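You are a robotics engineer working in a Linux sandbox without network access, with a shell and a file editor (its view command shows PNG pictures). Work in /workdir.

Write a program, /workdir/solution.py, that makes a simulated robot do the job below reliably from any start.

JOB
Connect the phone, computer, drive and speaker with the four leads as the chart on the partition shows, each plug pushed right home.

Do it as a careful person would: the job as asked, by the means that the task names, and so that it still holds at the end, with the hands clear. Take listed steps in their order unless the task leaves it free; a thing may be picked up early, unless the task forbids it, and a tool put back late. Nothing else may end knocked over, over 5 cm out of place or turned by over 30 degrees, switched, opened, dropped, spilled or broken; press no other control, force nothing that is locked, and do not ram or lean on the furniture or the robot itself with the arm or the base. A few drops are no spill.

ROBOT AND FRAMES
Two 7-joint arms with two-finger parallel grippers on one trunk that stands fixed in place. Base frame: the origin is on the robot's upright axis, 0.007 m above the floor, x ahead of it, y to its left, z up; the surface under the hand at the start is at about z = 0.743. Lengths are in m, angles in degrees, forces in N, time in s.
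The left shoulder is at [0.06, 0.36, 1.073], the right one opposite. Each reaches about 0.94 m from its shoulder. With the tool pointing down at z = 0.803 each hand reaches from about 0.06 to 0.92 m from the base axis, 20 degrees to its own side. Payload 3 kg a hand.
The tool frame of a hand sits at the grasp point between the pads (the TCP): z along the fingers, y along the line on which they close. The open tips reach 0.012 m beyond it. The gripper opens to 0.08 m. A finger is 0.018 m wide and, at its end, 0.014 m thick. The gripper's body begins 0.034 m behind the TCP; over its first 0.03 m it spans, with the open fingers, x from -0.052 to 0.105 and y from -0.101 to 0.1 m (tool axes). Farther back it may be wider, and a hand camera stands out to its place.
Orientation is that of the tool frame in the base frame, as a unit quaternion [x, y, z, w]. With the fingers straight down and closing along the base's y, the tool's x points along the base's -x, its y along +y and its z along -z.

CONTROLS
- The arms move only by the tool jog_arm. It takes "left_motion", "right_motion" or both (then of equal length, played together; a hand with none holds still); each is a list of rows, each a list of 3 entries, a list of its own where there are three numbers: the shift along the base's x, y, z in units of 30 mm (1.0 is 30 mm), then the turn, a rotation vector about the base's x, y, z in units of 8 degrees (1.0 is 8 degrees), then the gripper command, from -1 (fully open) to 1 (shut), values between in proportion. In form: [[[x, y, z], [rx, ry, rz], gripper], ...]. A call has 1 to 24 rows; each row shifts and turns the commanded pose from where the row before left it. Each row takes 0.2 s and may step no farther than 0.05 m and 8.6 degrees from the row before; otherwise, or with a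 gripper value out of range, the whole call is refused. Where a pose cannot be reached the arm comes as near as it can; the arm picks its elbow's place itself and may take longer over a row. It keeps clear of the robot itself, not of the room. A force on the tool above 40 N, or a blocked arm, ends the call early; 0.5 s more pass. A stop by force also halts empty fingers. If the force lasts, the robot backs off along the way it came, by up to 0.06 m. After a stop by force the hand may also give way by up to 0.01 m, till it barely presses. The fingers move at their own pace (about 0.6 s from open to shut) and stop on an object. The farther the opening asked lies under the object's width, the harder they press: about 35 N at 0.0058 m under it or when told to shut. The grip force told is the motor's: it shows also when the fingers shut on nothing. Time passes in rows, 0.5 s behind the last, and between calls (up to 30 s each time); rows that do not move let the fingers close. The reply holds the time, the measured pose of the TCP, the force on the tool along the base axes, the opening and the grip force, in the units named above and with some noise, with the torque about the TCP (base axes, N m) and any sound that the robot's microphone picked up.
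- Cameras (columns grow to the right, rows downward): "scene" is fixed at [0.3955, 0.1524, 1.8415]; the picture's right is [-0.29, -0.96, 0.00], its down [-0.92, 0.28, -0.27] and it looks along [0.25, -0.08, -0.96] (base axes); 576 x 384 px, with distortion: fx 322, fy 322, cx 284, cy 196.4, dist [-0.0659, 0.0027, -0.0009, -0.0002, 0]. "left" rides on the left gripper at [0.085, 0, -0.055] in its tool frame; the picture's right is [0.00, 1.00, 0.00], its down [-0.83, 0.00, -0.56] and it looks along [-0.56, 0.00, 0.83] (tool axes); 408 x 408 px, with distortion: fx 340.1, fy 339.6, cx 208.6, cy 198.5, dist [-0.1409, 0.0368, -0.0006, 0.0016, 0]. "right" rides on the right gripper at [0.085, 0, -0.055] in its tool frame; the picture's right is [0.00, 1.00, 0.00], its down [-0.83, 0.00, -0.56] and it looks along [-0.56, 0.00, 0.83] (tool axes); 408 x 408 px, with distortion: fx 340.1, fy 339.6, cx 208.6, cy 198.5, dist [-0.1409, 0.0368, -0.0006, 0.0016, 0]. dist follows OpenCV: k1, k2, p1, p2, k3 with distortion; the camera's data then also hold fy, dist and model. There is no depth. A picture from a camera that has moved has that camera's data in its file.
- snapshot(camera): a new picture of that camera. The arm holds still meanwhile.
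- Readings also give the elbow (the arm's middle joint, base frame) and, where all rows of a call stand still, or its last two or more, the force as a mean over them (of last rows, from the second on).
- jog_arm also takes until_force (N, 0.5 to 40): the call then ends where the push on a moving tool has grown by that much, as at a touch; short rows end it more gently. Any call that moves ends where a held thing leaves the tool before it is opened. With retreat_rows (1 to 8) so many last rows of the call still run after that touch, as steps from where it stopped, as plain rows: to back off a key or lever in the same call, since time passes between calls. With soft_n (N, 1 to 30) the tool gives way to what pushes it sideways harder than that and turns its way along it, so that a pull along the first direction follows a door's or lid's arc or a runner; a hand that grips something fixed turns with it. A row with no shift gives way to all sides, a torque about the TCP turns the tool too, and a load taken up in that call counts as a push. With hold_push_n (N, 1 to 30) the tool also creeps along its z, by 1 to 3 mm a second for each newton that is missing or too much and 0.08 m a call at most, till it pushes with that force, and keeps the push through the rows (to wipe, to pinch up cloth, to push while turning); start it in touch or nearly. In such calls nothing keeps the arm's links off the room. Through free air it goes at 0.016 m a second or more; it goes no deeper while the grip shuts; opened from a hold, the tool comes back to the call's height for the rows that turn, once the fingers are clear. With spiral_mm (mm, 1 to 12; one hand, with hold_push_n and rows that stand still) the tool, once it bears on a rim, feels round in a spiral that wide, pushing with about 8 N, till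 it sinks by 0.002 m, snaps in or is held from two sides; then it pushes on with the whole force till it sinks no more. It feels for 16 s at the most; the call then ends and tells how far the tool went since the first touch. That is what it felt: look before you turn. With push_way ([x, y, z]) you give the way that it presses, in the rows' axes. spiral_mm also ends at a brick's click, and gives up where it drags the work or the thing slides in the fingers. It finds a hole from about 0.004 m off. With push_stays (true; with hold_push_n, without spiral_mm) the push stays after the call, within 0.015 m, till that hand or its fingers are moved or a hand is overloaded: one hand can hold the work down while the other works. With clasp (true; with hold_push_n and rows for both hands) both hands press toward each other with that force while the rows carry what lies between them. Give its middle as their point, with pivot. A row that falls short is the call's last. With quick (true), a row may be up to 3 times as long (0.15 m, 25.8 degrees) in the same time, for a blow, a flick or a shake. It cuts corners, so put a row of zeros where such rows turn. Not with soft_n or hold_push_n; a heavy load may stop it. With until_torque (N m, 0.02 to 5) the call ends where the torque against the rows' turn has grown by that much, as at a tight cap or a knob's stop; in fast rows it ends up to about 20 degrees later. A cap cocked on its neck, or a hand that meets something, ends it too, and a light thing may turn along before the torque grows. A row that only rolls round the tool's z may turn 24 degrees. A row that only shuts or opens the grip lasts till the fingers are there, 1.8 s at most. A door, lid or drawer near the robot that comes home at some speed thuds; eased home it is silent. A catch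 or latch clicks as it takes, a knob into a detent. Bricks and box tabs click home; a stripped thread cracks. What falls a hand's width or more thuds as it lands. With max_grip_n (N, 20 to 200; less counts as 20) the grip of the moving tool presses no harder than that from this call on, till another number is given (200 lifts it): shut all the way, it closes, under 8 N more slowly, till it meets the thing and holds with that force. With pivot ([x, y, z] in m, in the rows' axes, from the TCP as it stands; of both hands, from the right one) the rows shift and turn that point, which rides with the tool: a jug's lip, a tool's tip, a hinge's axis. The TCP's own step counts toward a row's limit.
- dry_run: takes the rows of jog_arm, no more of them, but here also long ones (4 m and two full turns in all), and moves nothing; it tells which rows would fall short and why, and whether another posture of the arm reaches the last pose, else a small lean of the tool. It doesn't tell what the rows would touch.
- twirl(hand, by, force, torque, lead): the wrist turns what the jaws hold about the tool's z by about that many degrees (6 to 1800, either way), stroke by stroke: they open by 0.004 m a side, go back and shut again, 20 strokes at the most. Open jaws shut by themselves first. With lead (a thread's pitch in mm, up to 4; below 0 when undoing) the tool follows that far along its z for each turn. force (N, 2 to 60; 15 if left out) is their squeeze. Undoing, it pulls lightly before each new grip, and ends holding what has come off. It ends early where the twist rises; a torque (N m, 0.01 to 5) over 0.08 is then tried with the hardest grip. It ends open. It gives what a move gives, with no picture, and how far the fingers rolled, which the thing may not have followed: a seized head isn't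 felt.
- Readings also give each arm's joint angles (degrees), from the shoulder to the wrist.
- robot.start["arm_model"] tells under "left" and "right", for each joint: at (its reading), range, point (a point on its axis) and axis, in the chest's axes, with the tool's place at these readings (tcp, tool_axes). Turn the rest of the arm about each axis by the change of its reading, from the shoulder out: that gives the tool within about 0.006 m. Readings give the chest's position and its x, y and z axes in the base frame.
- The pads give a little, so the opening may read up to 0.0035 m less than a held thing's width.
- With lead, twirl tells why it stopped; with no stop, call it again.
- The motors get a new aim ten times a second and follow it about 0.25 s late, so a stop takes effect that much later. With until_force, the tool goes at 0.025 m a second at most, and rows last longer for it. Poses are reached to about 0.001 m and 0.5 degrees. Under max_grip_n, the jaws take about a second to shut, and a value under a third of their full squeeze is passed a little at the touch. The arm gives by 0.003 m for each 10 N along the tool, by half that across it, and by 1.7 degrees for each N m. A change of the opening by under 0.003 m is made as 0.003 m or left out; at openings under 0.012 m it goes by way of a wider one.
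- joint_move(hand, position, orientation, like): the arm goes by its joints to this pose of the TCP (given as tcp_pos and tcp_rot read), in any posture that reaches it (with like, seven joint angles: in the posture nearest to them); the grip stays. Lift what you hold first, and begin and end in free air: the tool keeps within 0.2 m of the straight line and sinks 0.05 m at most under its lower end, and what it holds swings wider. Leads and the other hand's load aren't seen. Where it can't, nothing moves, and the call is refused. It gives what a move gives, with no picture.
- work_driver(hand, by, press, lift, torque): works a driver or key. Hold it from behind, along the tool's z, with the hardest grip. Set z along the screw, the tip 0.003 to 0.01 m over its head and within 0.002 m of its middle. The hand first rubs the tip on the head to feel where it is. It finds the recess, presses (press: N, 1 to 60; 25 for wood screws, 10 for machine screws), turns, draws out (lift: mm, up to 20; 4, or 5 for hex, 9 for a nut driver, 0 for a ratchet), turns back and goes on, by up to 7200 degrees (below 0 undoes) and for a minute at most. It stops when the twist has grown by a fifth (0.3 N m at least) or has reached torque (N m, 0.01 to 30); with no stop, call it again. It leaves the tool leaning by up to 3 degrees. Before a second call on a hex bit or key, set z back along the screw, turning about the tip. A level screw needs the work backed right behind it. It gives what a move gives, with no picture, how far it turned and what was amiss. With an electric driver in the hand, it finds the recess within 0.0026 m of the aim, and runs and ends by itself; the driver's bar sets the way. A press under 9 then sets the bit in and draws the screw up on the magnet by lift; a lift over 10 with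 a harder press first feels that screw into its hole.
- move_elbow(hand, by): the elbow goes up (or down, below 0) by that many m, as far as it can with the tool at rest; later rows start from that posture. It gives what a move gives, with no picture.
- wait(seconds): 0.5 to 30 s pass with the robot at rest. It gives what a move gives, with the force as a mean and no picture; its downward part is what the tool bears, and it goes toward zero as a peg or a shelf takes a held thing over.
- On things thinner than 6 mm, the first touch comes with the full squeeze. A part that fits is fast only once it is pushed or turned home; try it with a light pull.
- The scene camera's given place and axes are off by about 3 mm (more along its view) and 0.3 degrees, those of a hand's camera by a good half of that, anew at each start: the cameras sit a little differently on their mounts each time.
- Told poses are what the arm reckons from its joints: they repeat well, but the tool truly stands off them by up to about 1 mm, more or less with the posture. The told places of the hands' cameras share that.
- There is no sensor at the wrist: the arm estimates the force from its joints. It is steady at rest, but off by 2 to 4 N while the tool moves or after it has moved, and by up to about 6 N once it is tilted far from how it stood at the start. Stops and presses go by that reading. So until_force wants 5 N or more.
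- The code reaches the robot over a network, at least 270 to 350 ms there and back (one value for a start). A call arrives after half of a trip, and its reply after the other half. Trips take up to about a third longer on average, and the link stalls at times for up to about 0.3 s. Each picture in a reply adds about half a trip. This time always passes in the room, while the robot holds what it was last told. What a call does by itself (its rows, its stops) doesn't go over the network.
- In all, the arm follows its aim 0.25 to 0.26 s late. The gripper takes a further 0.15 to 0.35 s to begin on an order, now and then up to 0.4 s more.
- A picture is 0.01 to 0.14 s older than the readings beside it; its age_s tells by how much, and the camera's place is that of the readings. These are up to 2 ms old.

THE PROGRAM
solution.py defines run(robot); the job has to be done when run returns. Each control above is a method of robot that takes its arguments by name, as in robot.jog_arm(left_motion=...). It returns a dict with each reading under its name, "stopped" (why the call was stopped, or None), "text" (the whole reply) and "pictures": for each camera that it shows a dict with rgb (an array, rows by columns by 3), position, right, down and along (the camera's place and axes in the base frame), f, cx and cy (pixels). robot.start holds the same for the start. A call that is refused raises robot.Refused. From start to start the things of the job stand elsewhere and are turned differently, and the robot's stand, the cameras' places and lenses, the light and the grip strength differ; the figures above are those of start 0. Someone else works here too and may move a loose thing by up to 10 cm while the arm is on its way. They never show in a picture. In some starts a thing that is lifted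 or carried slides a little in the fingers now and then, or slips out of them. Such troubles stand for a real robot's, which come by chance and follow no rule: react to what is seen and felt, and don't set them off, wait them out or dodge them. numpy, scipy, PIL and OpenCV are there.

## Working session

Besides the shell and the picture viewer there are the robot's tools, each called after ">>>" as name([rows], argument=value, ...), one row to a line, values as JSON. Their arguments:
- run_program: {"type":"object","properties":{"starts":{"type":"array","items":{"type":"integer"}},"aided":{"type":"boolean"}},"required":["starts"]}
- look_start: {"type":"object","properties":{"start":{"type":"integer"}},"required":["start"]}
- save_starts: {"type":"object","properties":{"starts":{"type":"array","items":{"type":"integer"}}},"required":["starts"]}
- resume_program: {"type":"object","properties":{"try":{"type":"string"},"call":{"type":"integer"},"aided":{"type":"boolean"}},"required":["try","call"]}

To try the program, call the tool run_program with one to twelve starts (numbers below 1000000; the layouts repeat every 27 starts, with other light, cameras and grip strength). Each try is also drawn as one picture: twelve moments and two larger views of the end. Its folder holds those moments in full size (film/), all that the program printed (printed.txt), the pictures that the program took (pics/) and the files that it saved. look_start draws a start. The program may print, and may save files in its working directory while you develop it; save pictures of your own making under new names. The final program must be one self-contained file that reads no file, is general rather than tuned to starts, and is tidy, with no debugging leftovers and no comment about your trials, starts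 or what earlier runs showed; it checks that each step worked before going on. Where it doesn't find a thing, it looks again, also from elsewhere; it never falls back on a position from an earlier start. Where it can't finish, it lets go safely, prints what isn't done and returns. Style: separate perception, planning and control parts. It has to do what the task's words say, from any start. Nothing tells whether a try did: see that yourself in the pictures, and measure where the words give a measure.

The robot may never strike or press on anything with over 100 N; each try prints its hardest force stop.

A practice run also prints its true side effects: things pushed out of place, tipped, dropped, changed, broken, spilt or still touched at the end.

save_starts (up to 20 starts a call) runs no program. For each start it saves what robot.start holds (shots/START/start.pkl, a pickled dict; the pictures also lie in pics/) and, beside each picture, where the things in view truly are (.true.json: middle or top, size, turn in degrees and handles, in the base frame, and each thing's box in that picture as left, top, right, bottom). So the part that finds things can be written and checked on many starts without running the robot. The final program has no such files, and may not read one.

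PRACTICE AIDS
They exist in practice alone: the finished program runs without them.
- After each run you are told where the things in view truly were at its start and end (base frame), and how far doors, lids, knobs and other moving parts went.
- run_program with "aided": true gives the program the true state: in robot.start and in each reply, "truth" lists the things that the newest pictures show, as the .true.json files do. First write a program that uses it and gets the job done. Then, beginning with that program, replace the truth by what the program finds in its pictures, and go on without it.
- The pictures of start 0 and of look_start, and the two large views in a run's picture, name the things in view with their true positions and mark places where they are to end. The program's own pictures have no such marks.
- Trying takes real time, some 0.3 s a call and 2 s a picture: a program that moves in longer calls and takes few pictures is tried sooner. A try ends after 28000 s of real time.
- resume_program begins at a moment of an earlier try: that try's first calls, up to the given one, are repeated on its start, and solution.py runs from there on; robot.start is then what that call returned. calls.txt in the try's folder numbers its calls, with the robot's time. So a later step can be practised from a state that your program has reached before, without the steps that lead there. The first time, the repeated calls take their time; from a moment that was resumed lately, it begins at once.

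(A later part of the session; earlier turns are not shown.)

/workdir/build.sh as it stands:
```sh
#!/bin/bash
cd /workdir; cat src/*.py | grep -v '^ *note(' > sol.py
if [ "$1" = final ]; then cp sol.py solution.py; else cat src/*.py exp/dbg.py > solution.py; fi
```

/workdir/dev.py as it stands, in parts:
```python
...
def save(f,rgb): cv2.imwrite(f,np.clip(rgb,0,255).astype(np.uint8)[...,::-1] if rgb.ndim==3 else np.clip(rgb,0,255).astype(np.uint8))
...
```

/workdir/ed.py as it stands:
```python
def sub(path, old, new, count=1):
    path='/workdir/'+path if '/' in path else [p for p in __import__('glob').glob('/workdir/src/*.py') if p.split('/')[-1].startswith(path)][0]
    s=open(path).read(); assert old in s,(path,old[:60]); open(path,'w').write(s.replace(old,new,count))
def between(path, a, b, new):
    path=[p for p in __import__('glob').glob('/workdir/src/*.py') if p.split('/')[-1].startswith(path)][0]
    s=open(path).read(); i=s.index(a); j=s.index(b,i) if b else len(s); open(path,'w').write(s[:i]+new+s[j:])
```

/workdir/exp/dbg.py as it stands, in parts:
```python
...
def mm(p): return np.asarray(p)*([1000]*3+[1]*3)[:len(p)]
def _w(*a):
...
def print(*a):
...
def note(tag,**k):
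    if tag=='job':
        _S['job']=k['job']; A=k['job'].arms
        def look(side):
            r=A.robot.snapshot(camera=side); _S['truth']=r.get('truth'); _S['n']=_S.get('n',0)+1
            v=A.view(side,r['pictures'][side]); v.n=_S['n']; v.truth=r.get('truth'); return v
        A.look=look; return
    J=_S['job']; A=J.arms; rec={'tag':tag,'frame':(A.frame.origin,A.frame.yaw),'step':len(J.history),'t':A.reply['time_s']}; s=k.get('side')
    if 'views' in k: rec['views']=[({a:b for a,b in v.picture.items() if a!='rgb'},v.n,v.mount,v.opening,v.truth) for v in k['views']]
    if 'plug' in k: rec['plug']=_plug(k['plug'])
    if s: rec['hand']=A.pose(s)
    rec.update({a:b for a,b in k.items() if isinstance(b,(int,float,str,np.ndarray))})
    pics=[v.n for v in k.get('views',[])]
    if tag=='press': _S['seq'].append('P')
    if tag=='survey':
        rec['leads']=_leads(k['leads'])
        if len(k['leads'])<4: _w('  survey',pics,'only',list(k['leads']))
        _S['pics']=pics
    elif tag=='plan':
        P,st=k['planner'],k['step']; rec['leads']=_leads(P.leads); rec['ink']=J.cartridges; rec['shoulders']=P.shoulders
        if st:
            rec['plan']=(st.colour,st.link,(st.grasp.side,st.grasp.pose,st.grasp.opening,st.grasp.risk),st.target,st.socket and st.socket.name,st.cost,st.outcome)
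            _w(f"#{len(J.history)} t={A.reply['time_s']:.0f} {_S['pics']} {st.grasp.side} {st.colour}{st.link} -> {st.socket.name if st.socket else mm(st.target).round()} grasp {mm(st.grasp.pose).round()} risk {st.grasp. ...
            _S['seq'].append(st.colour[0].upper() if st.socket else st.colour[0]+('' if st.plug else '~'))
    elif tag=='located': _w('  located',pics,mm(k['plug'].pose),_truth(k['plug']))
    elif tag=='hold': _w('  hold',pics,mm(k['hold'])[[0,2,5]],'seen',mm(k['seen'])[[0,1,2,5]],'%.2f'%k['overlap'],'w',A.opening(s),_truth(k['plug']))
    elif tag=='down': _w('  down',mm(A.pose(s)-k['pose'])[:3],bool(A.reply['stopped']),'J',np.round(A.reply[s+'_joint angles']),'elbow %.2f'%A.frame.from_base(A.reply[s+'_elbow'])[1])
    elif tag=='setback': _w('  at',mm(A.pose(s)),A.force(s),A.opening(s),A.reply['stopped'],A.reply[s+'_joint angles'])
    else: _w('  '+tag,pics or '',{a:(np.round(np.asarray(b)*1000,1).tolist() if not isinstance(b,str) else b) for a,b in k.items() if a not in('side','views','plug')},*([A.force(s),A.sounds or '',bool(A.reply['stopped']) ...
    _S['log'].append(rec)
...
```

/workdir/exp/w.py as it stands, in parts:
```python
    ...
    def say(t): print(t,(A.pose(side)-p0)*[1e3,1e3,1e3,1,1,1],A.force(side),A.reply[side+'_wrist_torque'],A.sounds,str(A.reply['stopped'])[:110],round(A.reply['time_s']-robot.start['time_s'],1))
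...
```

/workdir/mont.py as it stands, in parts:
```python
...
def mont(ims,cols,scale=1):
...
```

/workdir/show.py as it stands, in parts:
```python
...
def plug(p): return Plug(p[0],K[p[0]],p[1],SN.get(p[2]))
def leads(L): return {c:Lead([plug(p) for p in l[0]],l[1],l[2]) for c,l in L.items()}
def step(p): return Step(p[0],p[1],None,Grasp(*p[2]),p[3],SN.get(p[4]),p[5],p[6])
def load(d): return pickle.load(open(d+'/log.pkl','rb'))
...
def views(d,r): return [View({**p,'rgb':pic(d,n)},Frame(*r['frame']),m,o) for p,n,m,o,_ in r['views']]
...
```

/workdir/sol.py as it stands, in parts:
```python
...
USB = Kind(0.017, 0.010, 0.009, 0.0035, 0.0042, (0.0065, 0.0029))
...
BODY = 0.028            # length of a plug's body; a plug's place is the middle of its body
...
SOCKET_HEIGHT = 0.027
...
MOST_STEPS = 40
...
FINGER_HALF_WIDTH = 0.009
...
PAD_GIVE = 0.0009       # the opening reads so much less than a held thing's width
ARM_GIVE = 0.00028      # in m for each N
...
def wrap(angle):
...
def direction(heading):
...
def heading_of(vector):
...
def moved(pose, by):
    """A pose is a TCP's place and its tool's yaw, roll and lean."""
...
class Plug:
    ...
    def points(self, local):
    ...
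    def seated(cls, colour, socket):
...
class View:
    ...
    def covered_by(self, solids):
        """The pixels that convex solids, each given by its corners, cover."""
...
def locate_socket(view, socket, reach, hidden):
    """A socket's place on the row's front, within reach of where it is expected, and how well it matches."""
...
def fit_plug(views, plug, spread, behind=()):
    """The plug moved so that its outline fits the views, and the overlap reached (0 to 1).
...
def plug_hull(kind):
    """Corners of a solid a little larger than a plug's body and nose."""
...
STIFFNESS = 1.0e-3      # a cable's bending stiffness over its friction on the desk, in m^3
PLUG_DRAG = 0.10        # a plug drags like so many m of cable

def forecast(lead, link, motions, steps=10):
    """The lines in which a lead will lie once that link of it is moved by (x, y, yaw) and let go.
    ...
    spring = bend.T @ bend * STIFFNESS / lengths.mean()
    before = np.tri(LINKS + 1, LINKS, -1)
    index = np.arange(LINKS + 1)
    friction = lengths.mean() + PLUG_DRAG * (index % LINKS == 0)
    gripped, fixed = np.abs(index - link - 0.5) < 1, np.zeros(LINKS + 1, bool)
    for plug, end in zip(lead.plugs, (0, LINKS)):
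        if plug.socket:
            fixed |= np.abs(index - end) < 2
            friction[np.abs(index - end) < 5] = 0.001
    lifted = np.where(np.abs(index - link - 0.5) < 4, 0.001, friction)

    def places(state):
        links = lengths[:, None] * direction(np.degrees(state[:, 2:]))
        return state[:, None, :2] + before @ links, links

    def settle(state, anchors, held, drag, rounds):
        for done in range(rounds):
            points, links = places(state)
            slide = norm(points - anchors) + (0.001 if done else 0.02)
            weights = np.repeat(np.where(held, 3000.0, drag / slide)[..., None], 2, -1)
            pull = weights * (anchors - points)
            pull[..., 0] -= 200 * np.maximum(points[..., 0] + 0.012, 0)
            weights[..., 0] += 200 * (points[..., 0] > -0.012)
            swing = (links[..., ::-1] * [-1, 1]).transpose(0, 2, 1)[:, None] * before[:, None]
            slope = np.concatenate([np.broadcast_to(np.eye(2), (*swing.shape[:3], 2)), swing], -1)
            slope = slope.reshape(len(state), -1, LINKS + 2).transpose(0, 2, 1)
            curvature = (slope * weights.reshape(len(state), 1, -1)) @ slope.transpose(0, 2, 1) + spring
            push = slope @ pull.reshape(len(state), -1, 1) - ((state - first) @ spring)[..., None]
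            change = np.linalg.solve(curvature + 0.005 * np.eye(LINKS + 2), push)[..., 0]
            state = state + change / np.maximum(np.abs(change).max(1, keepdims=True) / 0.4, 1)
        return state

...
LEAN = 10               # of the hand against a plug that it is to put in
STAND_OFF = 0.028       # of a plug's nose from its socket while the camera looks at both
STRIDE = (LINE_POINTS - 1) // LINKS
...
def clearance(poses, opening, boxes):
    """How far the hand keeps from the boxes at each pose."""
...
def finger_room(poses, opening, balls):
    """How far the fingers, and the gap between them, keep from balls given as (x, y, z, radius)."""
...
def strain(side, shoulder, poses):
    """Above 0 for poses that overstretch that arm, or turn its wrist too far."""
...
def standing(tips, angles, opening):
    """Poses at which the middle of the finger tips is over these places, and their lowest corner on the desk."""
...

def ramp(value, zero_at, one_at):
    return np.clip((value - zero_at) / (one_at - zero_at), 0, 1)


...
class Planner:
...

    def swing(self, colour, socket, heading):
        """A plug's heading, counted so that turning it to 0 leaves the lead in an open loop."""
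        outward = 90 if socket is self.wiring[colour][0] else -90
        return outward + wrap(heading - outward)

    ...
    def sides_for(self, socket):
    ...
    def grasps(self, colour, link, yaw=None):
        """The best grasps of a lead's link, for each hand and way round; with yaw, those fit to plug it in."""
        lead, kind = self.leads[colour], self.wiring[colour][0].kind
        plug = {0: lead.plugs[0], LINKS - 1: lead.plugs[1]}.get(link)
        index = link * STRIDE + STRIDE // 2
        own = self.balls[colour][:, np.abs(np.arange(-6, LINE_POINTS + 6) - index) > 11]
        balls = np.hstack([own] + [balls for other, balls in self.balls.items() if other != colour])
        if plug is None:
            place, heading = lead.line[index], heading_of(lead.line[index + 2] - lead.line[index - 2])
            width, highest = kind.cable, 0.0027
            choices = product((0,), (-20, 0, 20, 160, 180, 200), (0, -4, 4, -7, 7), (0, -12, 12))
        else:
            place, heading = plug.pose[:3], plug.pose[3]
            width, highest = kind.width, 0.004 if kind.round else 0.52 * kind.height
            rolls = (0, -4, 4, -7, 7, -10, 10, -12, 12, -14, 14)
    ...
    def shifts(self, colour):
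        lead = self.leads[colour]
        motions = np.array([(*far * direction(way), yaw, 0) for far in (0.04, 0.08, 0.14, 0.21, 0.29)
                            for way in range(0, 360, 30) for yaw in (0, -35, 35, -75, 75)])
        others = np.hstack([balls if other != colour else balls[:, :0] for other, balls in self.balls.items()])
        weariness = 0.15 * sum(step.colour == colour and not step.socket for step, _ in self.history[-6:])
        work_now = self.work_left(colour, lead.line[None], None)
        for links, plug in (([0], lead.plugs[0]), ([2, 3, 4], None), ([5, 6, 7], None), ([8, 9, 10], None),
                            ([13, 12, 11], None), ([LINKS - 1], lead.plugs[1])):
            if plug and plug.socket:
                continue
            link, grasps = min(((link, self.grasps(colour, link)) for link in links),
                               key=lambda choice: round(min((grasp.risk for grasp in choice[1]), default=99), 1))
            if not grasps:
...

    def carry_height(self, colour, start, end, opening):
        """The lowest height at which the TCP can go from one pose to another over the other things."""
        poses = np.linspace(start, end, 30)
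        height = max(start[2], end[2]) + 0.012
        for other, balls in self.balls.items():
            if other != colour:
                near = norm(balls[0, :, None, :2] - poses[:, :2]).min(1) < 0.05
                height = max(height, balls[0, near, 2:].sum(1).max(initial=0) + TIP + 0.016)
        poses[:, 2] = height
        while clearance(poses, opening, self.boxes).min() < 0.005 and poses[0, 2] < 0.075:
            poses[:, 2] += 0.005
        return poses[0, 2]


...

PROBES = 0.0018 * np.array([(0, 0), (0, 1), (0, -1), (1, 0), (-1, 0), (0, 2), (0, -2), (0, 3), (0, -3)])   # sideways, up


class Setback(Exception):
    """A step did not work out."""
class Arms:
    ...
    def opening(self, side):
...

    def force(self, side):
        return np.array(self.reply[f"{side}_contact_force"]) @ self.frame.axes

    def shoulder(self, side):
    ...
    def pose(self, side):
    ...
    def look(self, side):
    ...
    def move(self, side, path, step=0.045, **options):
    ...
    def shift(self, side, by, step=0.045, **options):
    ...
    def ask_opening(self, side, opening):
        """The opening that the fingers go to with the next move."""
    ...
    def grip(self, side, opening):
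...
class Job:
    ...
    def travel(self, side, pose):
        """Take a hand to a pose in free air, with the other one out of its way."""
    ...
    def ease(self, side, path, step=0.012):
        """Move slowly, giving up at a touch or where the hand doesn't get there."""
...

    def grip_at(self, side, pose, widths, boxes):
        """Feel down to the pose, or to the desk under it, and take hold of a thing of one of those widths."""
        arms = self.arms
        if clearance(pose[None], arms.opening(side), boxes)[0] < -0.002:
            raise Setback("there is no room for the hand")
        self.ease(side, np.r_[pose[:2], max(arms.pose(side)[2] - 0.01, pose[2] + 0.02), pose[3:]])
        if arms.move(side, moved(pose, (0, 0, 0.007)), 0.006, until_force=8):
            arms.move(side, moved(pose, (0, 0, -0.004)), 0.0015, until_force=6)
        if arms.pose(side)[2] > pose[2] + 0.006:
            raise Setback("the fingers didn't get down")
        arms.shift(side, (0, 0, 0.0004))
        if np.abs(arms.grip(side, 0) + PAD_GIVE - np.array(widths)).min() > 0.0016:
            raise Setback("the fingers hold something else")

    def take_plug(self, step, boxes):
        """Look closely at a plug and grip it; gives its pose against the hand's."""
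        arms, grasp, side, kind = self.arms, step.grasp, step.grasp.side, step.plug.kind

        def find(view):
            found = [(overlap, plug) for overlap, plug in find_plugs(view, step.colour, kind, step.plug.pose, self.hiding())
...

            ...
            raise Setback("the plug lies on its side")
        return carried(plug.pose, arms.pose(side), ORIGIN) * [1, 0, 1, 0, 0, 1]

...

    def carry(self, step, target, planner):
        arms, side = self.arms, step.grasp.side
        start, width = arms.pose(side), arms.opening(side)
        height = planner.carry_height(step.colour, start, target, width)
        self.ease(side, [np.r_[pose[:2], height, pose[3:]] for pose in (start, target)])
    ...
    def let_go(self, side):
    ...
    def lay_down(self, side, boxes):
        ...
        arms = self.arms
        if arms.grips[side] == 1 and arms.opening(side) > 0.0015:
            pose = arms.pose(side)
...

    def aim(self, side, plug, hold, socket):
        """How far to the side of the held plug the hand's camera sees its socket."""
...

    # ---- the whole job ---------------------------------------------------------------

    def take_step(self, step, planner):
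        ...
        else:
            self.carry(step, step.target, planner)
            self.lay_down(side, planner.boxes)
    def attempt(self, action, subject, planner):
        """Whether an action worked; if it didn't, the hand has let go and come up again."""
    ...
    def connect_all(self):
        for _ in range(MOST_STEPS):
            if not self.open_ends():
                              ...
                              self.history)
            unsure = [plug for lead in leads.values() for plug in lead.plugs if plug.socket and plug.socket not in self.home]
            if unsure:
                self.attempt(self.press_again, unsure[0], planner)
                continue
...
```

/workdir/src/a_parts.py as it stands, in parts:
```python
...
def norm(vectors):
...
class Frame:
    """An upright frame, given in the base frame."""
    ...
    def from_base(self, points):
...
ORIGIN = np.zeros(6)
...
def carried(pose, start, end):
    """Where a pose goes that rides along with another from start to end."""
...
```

>>> resume_program(try="013_start109", call=243)

```text
start 109: the program ran to its end; ended at 593 s after 30 calls; force stops 0; side effects: hd green a is still touched; picture: runs/017_start109/film.png
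truly, at the start (base frame, m): yellow lead middle [0.517, 0.052, 0.746]; yellow plug middle [0.464, 0.218, 0.748], turned 0.0 degrees; yellow plug middle [0.484, -0.121, 0.748], turned 146.0 degrees; green lead middle [0.525, 0.091, 0.744]; green plug middle [0.529, 0.277, 0.747], turned 9.0 degrees; green plug middle [0.437, -0.068, 0.747], turned 136.0 degrees; blue lead middle [0.665, 0.183, 0.745]; blue plug middle [0.656, 0.375, 0.748], turned 1.0 degrees; blue plug middle [0.673, -0.009, 0.748], turned 178.0 degrees; red lead middle [0.625, 0.019, 0.744]; red plug middle [0.621, 0.192, 0.747], turned 37.0 degrees; red plug middle [0.546, -0.15, 0.747], turned 152.0 degrees; ink cartridge middle [0.56, -0.246, 0.773], turned -93.0 degrees; ink cartridge middle [0.555, -0.28, 0.773], turned 87.0 degrees; ink cartridge middle [0.556, -0.315, 0.773], turned -93.0 degrees; cartridge holder middle [0.556, -0.297, 0.75], turned -93.0 degrees
truly, at the end (base frame, m): yellow lead middle [0.362, -0.04, 0.745]; yellow plug middle [0.452, 0.115, 0.748], turned -60.0 degrees; yellow plug middle [0.304, -0.22, 0.748], turned 174.0 degrees; green lead middle [0.57, -0.093, 0.755]; green plug middle [0.671, -0.023, 0.768], turned -93.0 degrees; green plug middle [0.666, -0.182, 0.769], turned -93.0 degrees; blue lead middle [0.526, 0.178, 0.751]; blue plug middle [0.472, 0.331, 0.748], turned -18.0 degrees; blue plug middle [0.681, 0.097, 0.769], turned -93.0 degrees; red lead middle [0.577, 0.031, 0.75]; red plug middle [0.584, 0.215, 0.747], turned -8.0 degrees; red plug middle [0.668, -0.095, 0.769], turned -93.0 degrees; ink cartridge middle [0.56, -0.246, 0.773], turned -93.0 degrees; ink cartridge middle [0.555, -0.28, 0.773], turned 87.0 degrees; cartridge holder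 middle [0.556, -0.297, 0.75], turned -93.0 degrees; ink cartridge middle [0.556, -0.315, 0.773], turned -93.0 degrees
start [0. 0. 0. 0. 0. 0.] [-1.7 -0.1 -1.4] [0.04, -0.34, 0.0] set() stopped in row 16 (right hand): the force on the tool changed by as much as was asked; the commanded pose now  0.0
x5 [ 0.1  0.1 -0.2 -0.1  0.2 -0. ] [-16.4  -5.3   3.1] [0.04, -0.32, -0.12] set() None 1.9
by [ 0.5 -2.1  1.2] [ 0.1 -0.2 -0.1  0.1  0.3 -0.2] [-12.6  -0.4  -1.4] [0.08, -0.21, 0.03] set() None 3.3
by [ 1.3 -0.2 -0.6] [ 0.2 -0.1 -0.1  0.1  0.3 -0.2] [-17.7  -2.2   1.6] [0.06, -0.25, -0.02] set() None 4.5
by [ 0.3 -0.9  0.6] [ 0.2 -0.3 -0.1  0.3  0.3 -0.2] [-16.9   0.2  -0.5] [0.08, -0.2, 0.05] set() None 5.7
by [ 0.4  0.1 -0.2] [ 0.2 -0.3 -0.1  0.3  0.3 -0.2] [-16.8   0.2  -0.7] [0.08, -0.2, 0.05] set() None 6.7
by [ 0.4  0.1 -0.3] [ 0.5 -0.2 -0.1  0.1  0.3 -0.1] [-19.1  -1.8   1.2] [0.07, -0.21, 0.0] set() None 7.7
try 0 0 [ 1.5 -0.1 -0.7  0.1 -0.3 -0.5] [-1.5  1.  -4.2] [-0.03, -0.28, 0.0] set() True 17.8
try 0 1 [ 1.7 -0.1 -0.6  0.1 -0.2 -0.3] [-2.6 -0.3 -2.9] [-0.04, -0.41, 0.0] set() True 27.7
try 0 -1 [ 1.  -0.1 -0.8 -0.  -0.2 -0.2] [-5.2 -1.4 -1.6] [0.07, -0.46, 0.12] set() True 37.2
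try 1 0 [ 0.8 -0.3 -0.6  0.2 -0.4 -0.3] [-3.8 -2.3 -0.3] [-0.09, -0.1, 0.08] set() True 46.9
try -1 0 [ 0.7 -0.4 -0.4  0.2 -0.3 -0.1] [-4.1  2.4 -0.8] [-0.05, -0.37, 0.1] set() True 56.5
try 0 2 [ 1.8 -0.2  0.   0.1 -0.3 -0.7] [-1.6 -0.7 -2.4] [0.1, -0.07, 0.05] set() True 66.4
```

```bash
cd /workdir && cp exp/w0.py exp/w.py && cat >> exp/w.py <<'E'
    def ramp_(top):
        for F in range(10,top,3):
            f=A.force(side); d=(f[0]+F)*.0005; c=np.r_[d,f[1:]*.0003+d*np.array([-.4,.14])]
            A.shift(side,c,.001); say('F %d w %.1f'%(F,A.opening(side)*1e3))
            if 'snap' in A.sounds or A.reply['stopped']: break
    ramp_(26)
    A.move(side,A.pose(side)); A.shift(side,np.array([-1,.4,-.14])*.0005*-A.force(side)[0],.002); say('relaxed')
    if 'snap' not in A.sounds:
        A.grip(side,.018)
        for i in range(2): A.move(side,moved(p0,(-.021,0,-.004)),.004)
        A.grip(side,0); p0=A.pose(side); ramp_(36)
E
cat sol.py exp/w.py > solution.py; python3 - <<'E'
from show import *
import glob
D={}
for d in sorted(glob.glob('runs/013_start*')):
    L=load(d)
    for i,r in enumerate(L):
        if r['tag']=='hold':
            pr=[x for x in L[i:] if x['tag']=='probe' and x['step']==r['step']]
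            pu=[x for x in L[i:] if x['tag']=='push' and x['step']==r['step']]
            plan=[q for q in L[:i] if q['tag']=='plan'][-1]['plan']
            if pu: D.setdefault(plan[4],{})[d[-3:]]='%s%4.1f%s'%(r['side'][0],pr[-1]['depth']*1e3,' *'[len(pu)-1])
for c in sorted(D): print('%-13s'%c,' '.join(D[c].values()))
E
```

```text
computer LAN  l10.1  l 9.7  l 9.1  l12.1  l 9.5  l11.1* l 7.9  l 8.6  l 8.4  l 9.0 
computer OUT  r10.5* r 9.8* r13.7  r11.0  r12.5  r 9.9  r10.3  r13.6  r 9.9  r10.4 
computer USB  l 5.0  r 4.2* l 5.8  r 4.0* l 3.3  l 5.1  l 4.2  r 4.1  r 3.5  r 4.5*
drive USB     l 3.3  l 4.0* r 5.2  r 5.5  r 3.8  r 4.2  r 3.2* l 3.2* r 3.9* l 4.1*
network B     l 8.6  l10.1  l 8.9* l11.3  l 8.8  l 8.2  l10.6  l10.2  l12.7  l 9.0 
phone LAN     l 8.6  l10.1  l 8.4  l 8.8  l 7.8  l 4.9* l13.4  l 8.8  l 9.5  l 8.7 
phone PC      l12.8  l 8.9  l 8.6  l 9.4  l10.4  l 3.4* l 9.1  l 8.9  l 8.8  l 8.8 
speaker IN    l11.0* r13.4  r14.5  r 8.7  r13.5  r10.3  r 9.2  r13.4  r 8.9* r 9.9 
```

>>> resume_program(try="013_start109", call=243)

```text
start 109: the program ran to its end; ended at 552 s after 18 calls; force stops 0; side effects: hd green a is still touched; picture: runs/018_start109/film.png
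truly, at the start (base frame, m): yellow lead middle [0.517, 0.052, 0.746]; yellow plug middle [0.464, 0.218, 0.748], turned 0.0 degrees; yellow plug middle [0.484, -0.121, 0.748], turned 146.0 degrees; green lead middle [0.525, 0.091, 0.744]; green plug middle [0.529, 0.277, 0.747], turned 9.0 degrees; green plug middle [0.437, -0.068, 0.747], turned 136.0 degrees; blue lead middle [0.665, 0.183, 0.745]; blue plug middle [0.656, 0.375, 0.748], turned 1.0 degrees; blue plug middle [0.673, -0.009, 0.748], turned 178.0 degrees; red lead middle [0.625, 0.019, 0.744]; red plug middle [0.621, 0.192, 0.747], turned 37.0 degrees; red plug middle [0.546, -0.15, 0.747], turned 152.0 degrees; ink cartridge middle [0.56, -0.246, 0.773], turned -93.0 degrees; ink cartridge middle [0.555, -0.28, 0.773], turned 87.0 degrees; ink cartridge middle [0.556, -0.315, 0.773], turned -93.0 degrees; cartridge holder middle [0.556, -0.297, 0.75], turned -93.0 degrees
truly, at the end (base frame, m): yellow lead middle [0.362, -0.04, 0.745]; yellow plug middle [0.452, 0.115, 0.748], turned -60.0 degrees; yellow plug middle [0.304, -0.22, 0.748], turned 174.0 degrees; green lead middle [0.572, -0.093, 0.755]; green plug middle [0.675, -0.023, 0.768], turned -93.0 degrees; green plug middle [0.666, -0.182, 0.769], turned -93.0 degrees; blue lead middle [0.526, 0.178, 0.751]; blue plug middle [0.472, 0.331, 0.748], turned -18.0 degrees; blue plug middle [0.681, 0.097, 0.769], turned -93.0 degrees; red lead middle [0.577, 0.031, 0.749]; red plug middle [0.584, 0.215, 0.747], turned -8.0 degrees; red plug middle [0.668, -0.095, 0.769], turned -93.0 degrees; ink cartridge middle [0.56, -0.246, 0.773], turned -93.0 degrees; ink cartridge middle [0.555, -0.28, 0.773], turned 87.0 degrees; cartridge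 holder middle [0.556, -0.297, 0.75], turned -93.0 degrees; ink cartridge middle [0.556, -0.315, 0.773], turned -93.0 degrees
start [0. 0. 0. 0. 0. 0.] [-1.7 -0.1 -1.4] [0.04, -0.34, 0.0] set() stopped in row 16 (right hand): the force on the tool changed by as much as was asked; the commanded pose now  0.0
F 10 w 9.1 [ 0.  -0.2  0.   0.2  0.4 -0. ] [-13.8  -1.2   2. ] [0.05, -0.32, -0.03] set() None 1.7
F 13 w 9.0 [ 0.  -0.3  0.   0.3  0.4 -0. ] [-10.4   1.4  -1.4] [0.07, -0.26, 0.04] set() None 2.7
F 16 w 9.0 [ 0.  -0.3  0.1  0.3  0.4 -0.1] [-16.9  -0.2   0.7] [0.06, -0.26, 0.0] set() None 4.1
F 19 w 9.0 [ 0.5 -0.4  0.1  0.4  0.4 -0.2] [-20.1   0.5   1.1] [0.05, -0.25, 0.03] set() None 5.3
F 22 w 9.0 [ 0.5 -0.4  0.1  0.4  0.4 -0.4] [-20.5   1.1  -0.4] [0.04, -0.22, 0.04] set() None 6.5
F 25 w 9.0 [ 2.6 -0.4  0.1  0.5  0.4 -0.4] [-19.2   2.4  -1.5] [0.01, -0.18, 0.04] set() None 7.9
relaxed [ 2.8 -0.3 -0.1  0.   0.5  0.3] [ 3.5  2.4 -5.4] [0.0, -0.27, 0.04] set() None 10.9
F 10 w 5.6 [ 0.   0.  -0.5  0.1  0.1 -0.1] [-12.2  -0.2  -1.5] [0.18, -0.24, 0.01] set() None 19.3
F 13 w 5.6 [ 0.  -0.3 -1.   0.1  0.1 -0.1] [-12.7   0.1  -0.2] [0.12, -0.26, -0.01] set() None 20.3
F 16 w 5.6 [ 0.  -0.4 -1.   0.2  0.1 -0.2] [-16.4   0.7  -0.3] [0.13, -0.24, 0.0] set() None 21.5
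F 19 w 5.6 [ 0.  -0.4 -1.   0.2 -0.  -0.3] [-20.3  -0.9   0.6] [0.13, -0.23, -0.02] set() None 22.7
F 22 w 5.6 [ 0.1 -0.4 -1.1  0.2 -0.  -0.5] [-22.6  -0.6   1.2] [0.11, -0.23, -0.02] set() None 23.9
F 25 w 5.6 [ 1.  -0.7 -1.1  0.3 -0.  -0.6] [-22.5   0.5  -1. ] [0.12, -0.18, 0.02] {'snap'} None 25.1
```

```bash
cd /workdir && cat > t_roll.py <<'E'
import sys,glob
from show import *
np.set_printoptions(suppress=True,precision=1,linewidth=200)
D={};ims=[]
for d in sorted(sum((glob.glob(f'runs/{a}_start*') for a in sys.argv[1:]),[])):
    L=load(d)
    for i,r in enumerate(L):
        if r['tag']!='hold': continue
        plan=[q for q in L[:i] if q['tag']=='plan'][-1]['plan']; v=views(d,r)[0]; p=plug(r['plug'])
        h,ov=fit_plug([v],p,(.003,.001,.003,0,6,6)); s=carried(h.pose,r['hand'],ORIGIN)
        pr=['%.1f'%(x['depth']*1e3) for x in L[i:] if x['tag']=='probe' and x['step']==r['step']]
        t=min([t for t in r['views'][0][4] if t['name']==p.colour+' plug'],key=lambda t:norm(Frame(*r['frame']).from_base(t['centre'])-p.pose[:3]))
        if p.kind.round: continue
        if abs(plan[2][1][4])>1:
            print(d[-3:],r['views'][0][1],p.colour,'grasp roll',plan[2][1][4],'seen %.1f ov %.2f'%(s[4],ov),'z %.1f'%(r['hold'][2]*1e3),'h %.0f'%(np.diff(t['foot_top_z'])[0]*1e3),t['tilt'],pr[:4])
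            if p.colour=='red': ims.append(cv2.resize(np.clip(v.rgb[250:400,140:270]*1.7,0,255).astype(np.uint8),None,fx=2,fy=2))
        else: D.setdefault(p.colour+r['side'],[]).append(s[4])
print({c:(len(a),np.mean(a).round(1),np.std(a).round(1)) for c,a in D.items()})
save('tmp/m.png',mont(ims[:6],6))
E
python3 t_roll.py 013 | sed 's/np.float64//g'
```

```text
108 14 red grasp roll 7.0 seen -6.2 ov 0.87 z -12.5 h 13 90 ['3.7']
112 29 blue grasp roll 7.0 seen 0.4 ov 0.91 z -10.0 h 13 90 ['12.1']
112 34 red grasp roll 4.0 seen -11.8 ov 0.64 z -10.6 h 11 90 ['2.3', '2.4', '0.2', '2.5']
113 17 red grasp roll 10.0 seen -9.3 ov 0.76 z -12.9 h 13 90 ['-2.2', '-2.5', '-1.0', '-2.5']
113 30 red grasp roll -4.0 seen 1.5 ov 0.90 z -9.8 h 11 91 ['3.3']
113 53 blue grasp roll -4.0 seen -1.2 ov 0.94 z -9.1 h 15 93 ['10.4']
114 12 blue grasp roll 7.0 seen 2.5 ov 0.94 z -12.8 h 14 91 ['11.1']
114 22 blue grasp roll 4.0 seen -4.9 ov 0.92 z -13.8 h 14 88 ['2.7', '3.4']
115 25 red grasp roll 7.0 seen -4.2 ov 0.83 z -13.4 h 11 90 ['2.9', '3.2']
116 11 red grasp roll -4.0 seen 2.7 ov 0.71 z -9.0 h 14 86 ['0.9', '1.4', '-1.3', '-1.1']
116 56 yellow grasp roll 7.0 seen 1.4 ov 0.91 z -9.4 h 14 91 ['8.8']
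120 11 red grasp roll 7.0 seen -6.6 ov 0.88 z -12.3 h 13 88 ['1.5', '0.4', '-0.2', '2.3']
120 50 blue grasp roll -4.0 seen 0.1 ov 0.94 z -9.3 h 13 90 ['8.8']
{'redleft': (9, (-0.2), (0.5)), 'yellowleft': (19, (-0.1), (0.4)), 'blueleft': (15, (0.1), (0.6)), 'redright': (12, (-0.4), (0.6))}
```

View /workdir/tmp/m.png

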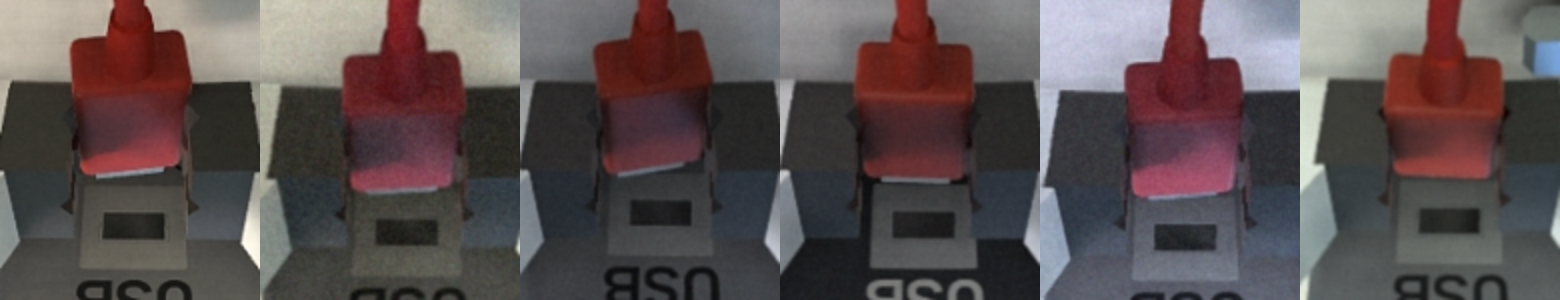

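```bash
cd /workdir && python3 - <<'E'
from ed import *
between('f',"    def aim(self, side","    # ---- the whole job",'''    def aim(self, step, hold):
        """The hand's pose at which the held plug's nose is at its socket, by a picture that shows both."""
        side, socket = step.grasp.side, step.socket
        view, hand = self.arms.look(side), self.arms.pose(side)
        held, overlap = fit_plug([view], replace(step.plug, pose=carried(hold, ORIGIN, hand)), (0.002, 0.001, 0.002, 0, 5, 6))
        seen = carried(held.pose, hand, ORIGIN)
        note("hold", side=side, hold=hold, seen=seen, overlap=overlap, plug=replace(step.plug, pose=carried(hold, ORIGIN, hand)), views=[view])
        if overlap > 0.7:
            if np.any(np.abs(seen - hold)[[0, 2, 5]] > (0.007, 0.0045, 8)):
                raise Setback("the plug has slid in the fingers")
            hold = np.r_[hold[:4], np.clip(seen[4], *sorted((0, -step.grasp.pose[4]))), hold[5]]
        place, match = locate_socket(view, socket, 0.004, view.fingers | view.covered_by([held.points(plug_hull(socket.kind))]))
        note("socket", off=place - [0, socket.y, SOCKET_HEIGHT], match=match)
        aside = place[1] - socket.y
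        # The plug sits midway between the fingers, so where it seems to be shows the camera's squint.
        squint = seen[1] * norm(place - view.place) / norm(held.pose[:3] - view.place) if overlap > 0.6 else aside / 2
        return moved(hand_at_mouth(socket, hold), (0, (aside - squint) * (match > 0.6), 0))

    def enter(self, side, kind, mouth):
        """Feel for the socket's opening round the hand's pose at which the nose should be at it."""
        arms, enough = self.arms, kind.nose - 0.007
        for y, z in PROBES:
            for x in (-0.008, -0.006):
                arms.move(side, moved(mouth, (x, y, z)), 0.006, until_force=10)
            arms.shift(side, (0.006 + kind.nose + 0.003, 0, 0), 0.0015, until_force=11)
            depth = arms.pose(side)[0] - mouth[0]
            note("probe", side=side, depth=depth, y=y, z=z, at=(arms.pose(side) - mouth)[1:3])
            if arms.opening(side) < kind.width - 0.003:
                raise Setback("the plug slipped from the fingers")
            if depth > enough:
                return depth
            enough = min(enough, max(depth, -0.003) + kind.nose - 0.0055)
            arms.shift(side, (-0.008 - max(depth, 0), 0, 0), 0.004)
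        raise Setback("the plug didn't go in")

    def push_straight(self, side, farthest):
        """Push harder and harder, giving way to side forces, till a snap is heard or the hand is at that x."""
        arms = self.arms
        # An arm gives least along the line from its shoulder, so a straight push has to be asked for askew.
        way = np.array([1, arms.shoulder(side)[1] - arms.pose(side)[1], 0.15])
        for index, force in enumerate(PUSHES):
            if "snap" in arms.sounds or arms.pose(side)[0] > farthest:
                break
            felt = arms.force(side)
            ahead = min((force + felt[0]) * 1.6 * ARM_GIVE, 0.002 if index else 0.006)
            rocking = direction(135 * index) * 2.5 * (force > 27)
            moving = arms.shift(side, ahead * way + np.r_[0, felt[1:] + rocking] * ARM_GIVE, 0.002)
            note("push", side=side, short=farthest - arms.pose(side)[0])
            if not moving:
                break
        arms.shift(side, min(arms.force(side)[0] + 3, 0) * 1.3 * ARM_GIVE * way, 0.004)
        note("eased", side=side)
        return "snap" in arms.sounds

    def regrip(self, side, kind, pose):
        self.arms.grip(side, kind.width + 0.007)
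        self.ease(side, pose, 0.004)
        self.arms.grip(side, 0)

    def seat(self, side, socket, way):
        """Push a plug that has entered its socket the rest of the way; if need be, from behind by its boot."""
        start = self.arms.pose(side)
        if not self.push_straight(side, start[0] + way + 0.002):
            behind = np.r_[start[0] - BODY / 2 - FINGER_HALF_WIDTH, start[1], SOCKET_HEIGHT + 0.005, 0, 0, LEAN]
            self.regrip(side, socket.kind, behind)
            if not self.push_straight(side, start[0]):
                self.regrip(side, socket.kind, np.r_[start[0] + way / 2, behind[1:]])
                raise Setback("the plug didn't go home")
        self.home.add(socket)
        self.let_go(side)

    def withdraw(self, side, colour, planner):
        """Take a held plug back from the sockets to where it can be laid down and taken anew."""
        arms = self.arms
        if arms.holds(side):
            with suppress(Setback):
                arms.move(side, np.r_[-0.05, arms.pose(side)[1:]], 0.003, until_force=30)
                self.carry(side, colour, planner.spare_place(colour, side, arms.pose(side)), planner)

    def plug_in(self, step, hold, planner):
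        side, socket = step.grasp.side, step.socket
        facing = moved(hand_at_mouth(socket, hold), (-STAND_OFF, 0, 0))
        self.carry(side, step.colour, facing, planner)
        try:
            self.ease(side, facing)
            self.arms.sounds.clear()
            self.seat(side, socket, socket.kind.nose - self.enter(side, socket.kind, self.aim(step, hold)))
        except Setback:
            self.withdraw(side, step.colour, planner)
            raise

    def reseat(self, plug, planner):
        """Push home a plug that sits part of the way in its socket, or else take it out."""
        arms, side = self.arms, planner.sides_for(plug.socket)[0]
        pose = plug.pose + [-0.003, 0, 0.007, 0, 0, LEAN]
        arms.ask_opening(side, plug.kind.width + 0.010)
        self.travel(side, np.r_[pose[:2], 0.10, pose[3:]])
        self.ease(side, pose)
        self.close_on(side, [plug.kind.width])
        try:
            arms.sounds.clear()
            self.seat(side, plug.socket, -BODY / 2 - plug.pose[0] + 0.001)
        except Setback:
            self.withdraw(side, plug.colour, planner)
            raise

''')
sub('f','''        if np.abs(arms.grip(side, 0) + PAD_GIVE - np.array(widths)).min() > 0.0016:
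            raise Setback("the fingers hold something else")
''','''        self.close_on(side, widths)
''')
sub('f','''    def grip_at(self''','''    def close_on(self, side, widths):
        if np.abs(self.arms.grip(side, 0) + PAD_GIVE - np.array(widths)).min() > 0.0016:
            raise Setback("the fingers didn't get a proper hold")

    def grip_at(self''')
sub('f',"ORIGIN) * [1, 0, 1, 0, 0, 1]","ORIGIN) * [1, 0, 1, 0, 0.7 * (kind is USB), 1]")
sub('f','''    def carry(self, step, target, planner):
        arms, side = self.arms, step.grasp.side
''','''    def carry(self, side, colour, target, planner):
        arms = self.arms
''')
sub('f',"planner.carry_height(step.colour,","planner.carry_height(colour,")
sub('f',"self.carry(step, step.target, planner)","self.carry(side, step.colour, step.target, planner)")
sub('f',"        if arms.grips[side] == 1 and arms.opening(side) > 0.0015:","        if arms.holds(side):")
sub('f',"            hold = np.r_[hold[:4], np.clip(seen[4], *sorted((0, -step.grasp.pose[4]))), hold[5]]","""            if not socket.kind.round:
                hold = np.r_[hold[:4], np.clip(seen[4], *sorted((0, -step.grasp.pose[4]))), hold[5]]""")
sub('f','''            unsure = [plug for lead in leads.values() for plug in lead.plugs if plug.socket and plug.socket not in self.home]
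''','''            unsure = [plug for lead in leads.values() for plug in lead.plugs
                      if plug.socket and plug.socket not in self.home and reseated.count(plug.socket) < 3]
''')
sub('f',"                self.attempt(self.press_again, unsure[0], planner)","                reseated.append(unsure[0].socket)\n                self.attempt(self.reseat, unsure[0], planner)")
sub('f',"        for _ in range(MOST_STEPS):","        reseated = []\n        for _ in range(MOST_STEPS):")
sub('e','''    def force(self''','''    def holds(self, side):
        return self.grips[side] == 1 and self.opening(side) > 0.0015

    def force(self''')
sub('e','''   # sideways, up
''','''   # sideways, up
PUSHES = (13, 17, 20, 23, 25, 27, 29, 30, 31, 32, 32, 32)     # in N
''')
sub('d2','''def ramp(value''','''def hand_at_mouth(socket, hold):
    """The pose of a hand that holds a plug so, with the plug's nose at the socket's mouth."""
    return carried(ORIGIN, hold, np.array([-socket.kind.nose - BODY / 2, socket.y, SOCKET_HEIGHT, 0, 0, 0]))


def ramp(value''')
sub('d2','''    def carry_height(self''','''    def spare_place(self, colour, side, hand):
        """Where a hand that is in front of a socket can lay its plug down with room to take it again."""
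        opening = self.wiring[colour][0].kind.width + 0.012
        offsets = np.array(list(product((-0.08, -0.11, -0.14, -0.17, -0.20, -0.23), (0, -0.02, 0.02, -0.04, 0.04))))
        poses = standing(offsets + [0, hand[1]], np.tile(hand[3:], (len(offsets), 1)), opening)
        room = np.minimum(finger_room(poses, opening, self.balls_besides(colour)), clearance(poses, opening, self.boxes))
        reach = max((norm(poses[:, :2] - plug.pose[:2]) for plug in self.leads[colour].plugs
                     if plug.socket and abs(plug.socket.y - hand[1]) > 0.02), default=0, key=np.max)
        return poses[np.argmin(ramp(room, 0.015, -0.015) + norm(offsets) + ramp(reach, 0.18, 0.22)
                               + ramp(strain(side, self.shoulders[side], poses), -0.1, 0))]

    def carry_height(self''')
sub('d2',"        others = np.hstack([balls if other != colour else balls[:, :0] for other, balls in self.balls.items()])\n","        others = self.balls_besides(colour)\n")
sub('d2',"np.hstack([own] + [balls for other, balls in self.balls.items() if other != colour])","np.hstack([own, self.balls_besides(colour)])")
sub('d2','''    def swing(self''','''    def balls_besides(self, colour):
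        return np.hstack([balls if other != colour else balls[:, :0] for other, balls in self.balls.items()])

    def swing(self''')
sub('exp/dbg.py',"mm(k['seen'])[[0,1,2,5]]","mm(k['seen'])[[0,1,2,4,5]]")
sub('exp/dbg.py',"    elif tag=='down':","    elif tag in('push','eased'): _w('  '+tag,'%.1f'%(k.get('short',0)*1e3),A.force(s),*A.sounds,A.reply['stopped'] or '')\n    elif tag=='down':")
E
./build.sh; cat > t_fc.py <<'E'
# forecast error against what the next survey saw
import sys,glob,os
os.environ['OMP_NUM_THREADS']=os.environ['OPENBLAS_NUM_THREADS']='1'
from show import *
import sol
np.set_printoptions(suppress=True,precision=0,linewidth=200)
def samples(runs):
    out=[]
    for d in sorted(sum((glob.glob(f'runs/{a}_start*') for a in runs),[])):
        L=load(d); P=[r for r in L if r['tag']=='plan']; bad={r['step'] for r in L if r['tag']=='setback'}
        for a,b in zip(P,P[1:]):
            if 'plan' not in a or a['step'] in bad: continue
            st=step(a['plan']); c=st.colour
            if c not in b['leads'] or c not in P[0]['leads']: continue
            l0,l1,lf=leads(a['leads'])[c],leads(b['leads'])[c],leads(P[0]['leads'])[c]
            if all(p.socket for p in l1.plugs): continue
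            i=st.link*STRIDE; h=lambda l:heading_of(l[i+STRIDE]-l[i])
            yaw=st.target[3]-st.grasp.pose[3]
            if st.socket:
                p=l0.plugs[st.link>0]; m=[*(Plug.seated(c,st.socket).points([-.012,0,0])-p.points([-.012,0,0]))[:2],yaw,1]
            else:
                mid=l0.line[i+3]; m=[*(carried(np.r_[mid,0,0,0],st.grasp.pose,st.target)[:2]-mid[:2]),yaw,0]
            ln=l1.line if norm(l1.line-st.outcome).mean()<norm(l1.line[::-1]-st.outcome).mean() else l1.line[::-1]
            out.append((d[-3:],a['step'],c,l0,st.link,np.array([m]),ln))
    return out
def errs(S):
    E=[]
    for s in S:
        o=sol.forecast(*s[3:6])[0]; ln=s[6]
        E.append([max(norm((o-ln)[[0,-1],:2]))*1e3,max(abs(wrap(heading_of(o[e]-o[i])-heading_of(ln[e]-ln[i]))) for e,i in((0,4),(-1,-5)))])
    return np.array(E)
if __name__=='__main__':
    S=samples(sys.argv[1:])
    for name,T in (('green',[s for s in S if s[2]=='green']),('box',[s for s in S if s[2]!='green'])):
        print(name,len(T))
        for k in (3e-4,1e-3,3e-3,1e-2):
            row=[]
            for g in (.0,.03,.1,.25):
                sol.STIFFNESS,sol.PLUG_DRAG=k,g; E=errs(T); row.append('%s/%s'%(E.mean(0),np.median(E,0)))
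            print(k,*row)
E
python3 t_fc.py 012 013; python3 show.py 013_start117
```

```text
green 31
0.0003 [29. 16.]/[23. 15.] [29. 16.]/[21. 17.] [31. 15.]/[24. 11.] [35. 16.]/[31. 11.]
0.001 [34. 22.]/[28. 19.] [26. 17.]/[21. 18.] [22. 13.]/[19. 13.] [28. 14.]/[23. 11.]
0.003 [54. 31.]/[47. 25.] [45. 27.]/[32. 22.] [31. 21.]/[20. 18.] [22. 16.]/[13. 17.]
0.01 [130.  40.]/[112.  35.] [111.  36.]/[101.  31.] [76. 31.]/[65. 27.] [44. 28.]/[31. 22.]
box 100
0.0003 [39. 20.]/[29. 14.] [39. 21.]/[28. 15.] [41. 23.]/[28. 18.] [44. 25.]/[32. 20.]
0.001 [38. 19.]/[26. 14.] [34. 17.]/[25. 12.] [34. 17.]/[23. 12.] [38. 20.]/[27. 13.]
0.003 [63. 30.]/[45. 24.] [54. 26.]/[38. 21.] [39. 20.]/[24. 18.] [32. 17.]/[20. 13.]
0.01 [117.  42.]/[78. 35.] [104.  39.]/[70. 32.] [81. 34.]/[54. 29.] [57. 28.]/[37. 24.]
```

View /workdir/tmp/p.png

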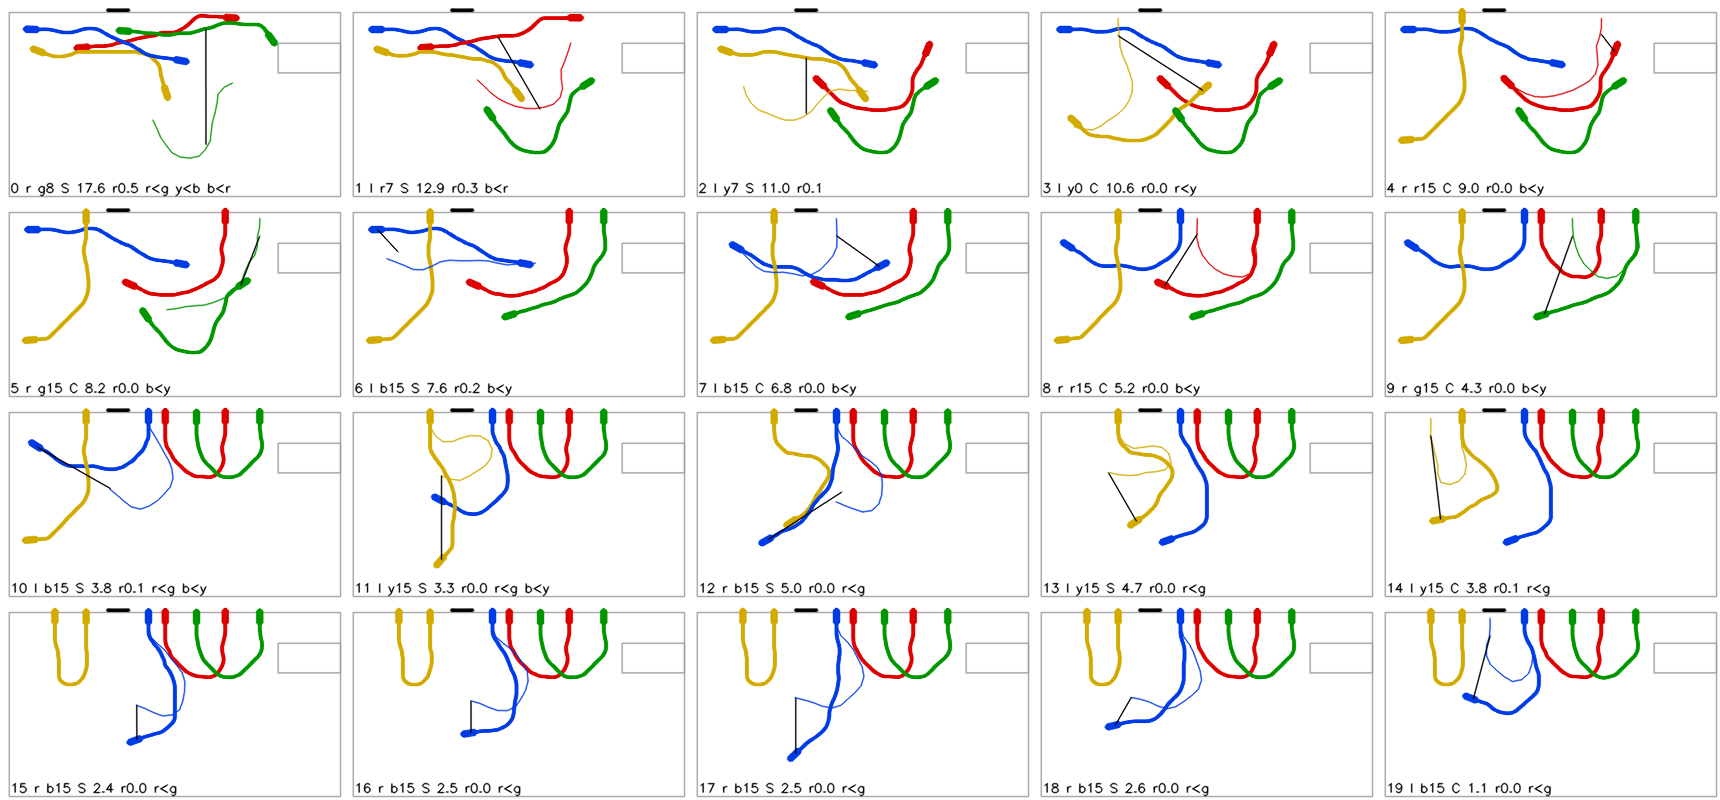

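```bash
cd /workdir && python3 - <<'E'
from ed import *
sub('d1',"PLUG_DRAG = 0.10 ","SET = 1.0               # the share of its present bends that a cable keeps when it is free\nLIFTED = 4\nFREE = 5\nPLUG_DRAG = 0.10 ")
sub('d1',"((state - first) @ spring)","((state - SET * first) @ spring)")
sub('d1',"friction[np.abs(index - end) < 5]","friction[np.abs(index - end) < FREE]")
sub('d1',"np.abs(index - link - 0.5) < 4,","np.abs(index - link - 0.5) < LIFTED,")
E
./build.sh; cat > t_fc2.py <<'E'
from t_fc import *
from multiprocessing import Pool
S=samples(['012','013'])
kinds=np.array([('G' if s[2]=='green' else 'B')+('c' if s[5][0,3] else 'h' if any(p.socket for p in s[3].plugs) else 'f') for s in S])
def ev(p):
    sol.SET,sol.STIFFNESS,sol.PLUG_DRAG,sol.FREE,sol.LIFTED=p; E=errs(S); E=np.minimum(E,[120,70])
    return (E[:,0]+2*E[:,1]).mean(),p,' '.join('%s%s'%(k,E[kinds==k].mean(0)) for k in sorted(set(kinds)))
R=Pool(2).map(ev,[(1,1e-3,.1,5,4)]+list(product((0,.4,.7,1),(2e-4,4e-4,8e-4,1.6e-3),(.04,.1,.2),(5,8),(4,6))))
print({str(k):int((kinds==k).sum()) for k in sorted(set(kinds))}); print('%.1f'%R[0][0],*R[0][1:])
for r in sorted(R)[:8]: print('%.1f'%r[0],*r[1:])
E
time python3 t_fc2.py
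```

```text
{'Bc': 36, 'Bf': 44, 'Bh': 20, 'Gc': 12, 'Gf': 17, 'Gh': 2}
62.2 (1, 0.001, 0.1, 5, 4) Bc[21. 10.] Bf[33. 19.] Bh[56. 23.] Gc[16.  8.] Gf[25. 17.] Gh[35. 11.]
53.8 (0.7, 0.0016, 0.1, 5, 4) Bc[18.  6.] Bf[29. 16.] Bh[51. 21.] Gc[14.  6.] Gf[24. 17.] Gh[34. 15.]
54.0 (0.7, 0.0016, 0.1, 8, 4) Bc[18.  6.] Bf[29. 16.] Bh[50. 22.] Gc[14.  6.] Gf[24. 17.] Gh[32. 15.]
54.9 (0.4, 0.0016, 0.1, 5, 4) Bc[20.  9.] Bf[29. 17.] Bh[47. 19.] Gc[16.  4.] Gf[23. 16.] Gh[35. 15.]
55.0 (0.4, 0.0016, 0.1, 8, 4) Bc[20.  9.] Bf[29. 17.] Bh[46. 20.] Gc[16.  4.] Gf[23. 16.] Gh[34. 16.]
56.4 (0.4, 0.0016, 0.2, 5, 4) Bc[21.  8.] Bf[30. 16.] Bh[52. 22.] Gc[19.  5.] Gf[23. 15.] Gh[35. 16.]
56.6 (0.4, 0.0016, 0.2, 8, 4) Bc[21.  8.] Bf[30. 16.] Bh[52. 23.] Gc[19.  5.] Gf[23. 15.] Gh[35. 17.]
57.1 (0.7, 0.0016, 0.1, 5, 6) Bc[18.  7.] Bf[30. 17.] Bh[54. 22.] Gc[14.  6.] Gf[28. 19.] Gh[34. 14.]
57.2 (0.7, 0.0008, 0.04, 5, 4) Bc[20.  8.] Bf[31. 18.] Bh[54. 20.] Gc[16.  5.] Gf[25. 17.] Gh[38. 12.]
real	0m46.726s
user	1m29.262s
sys	0m0.079s
```

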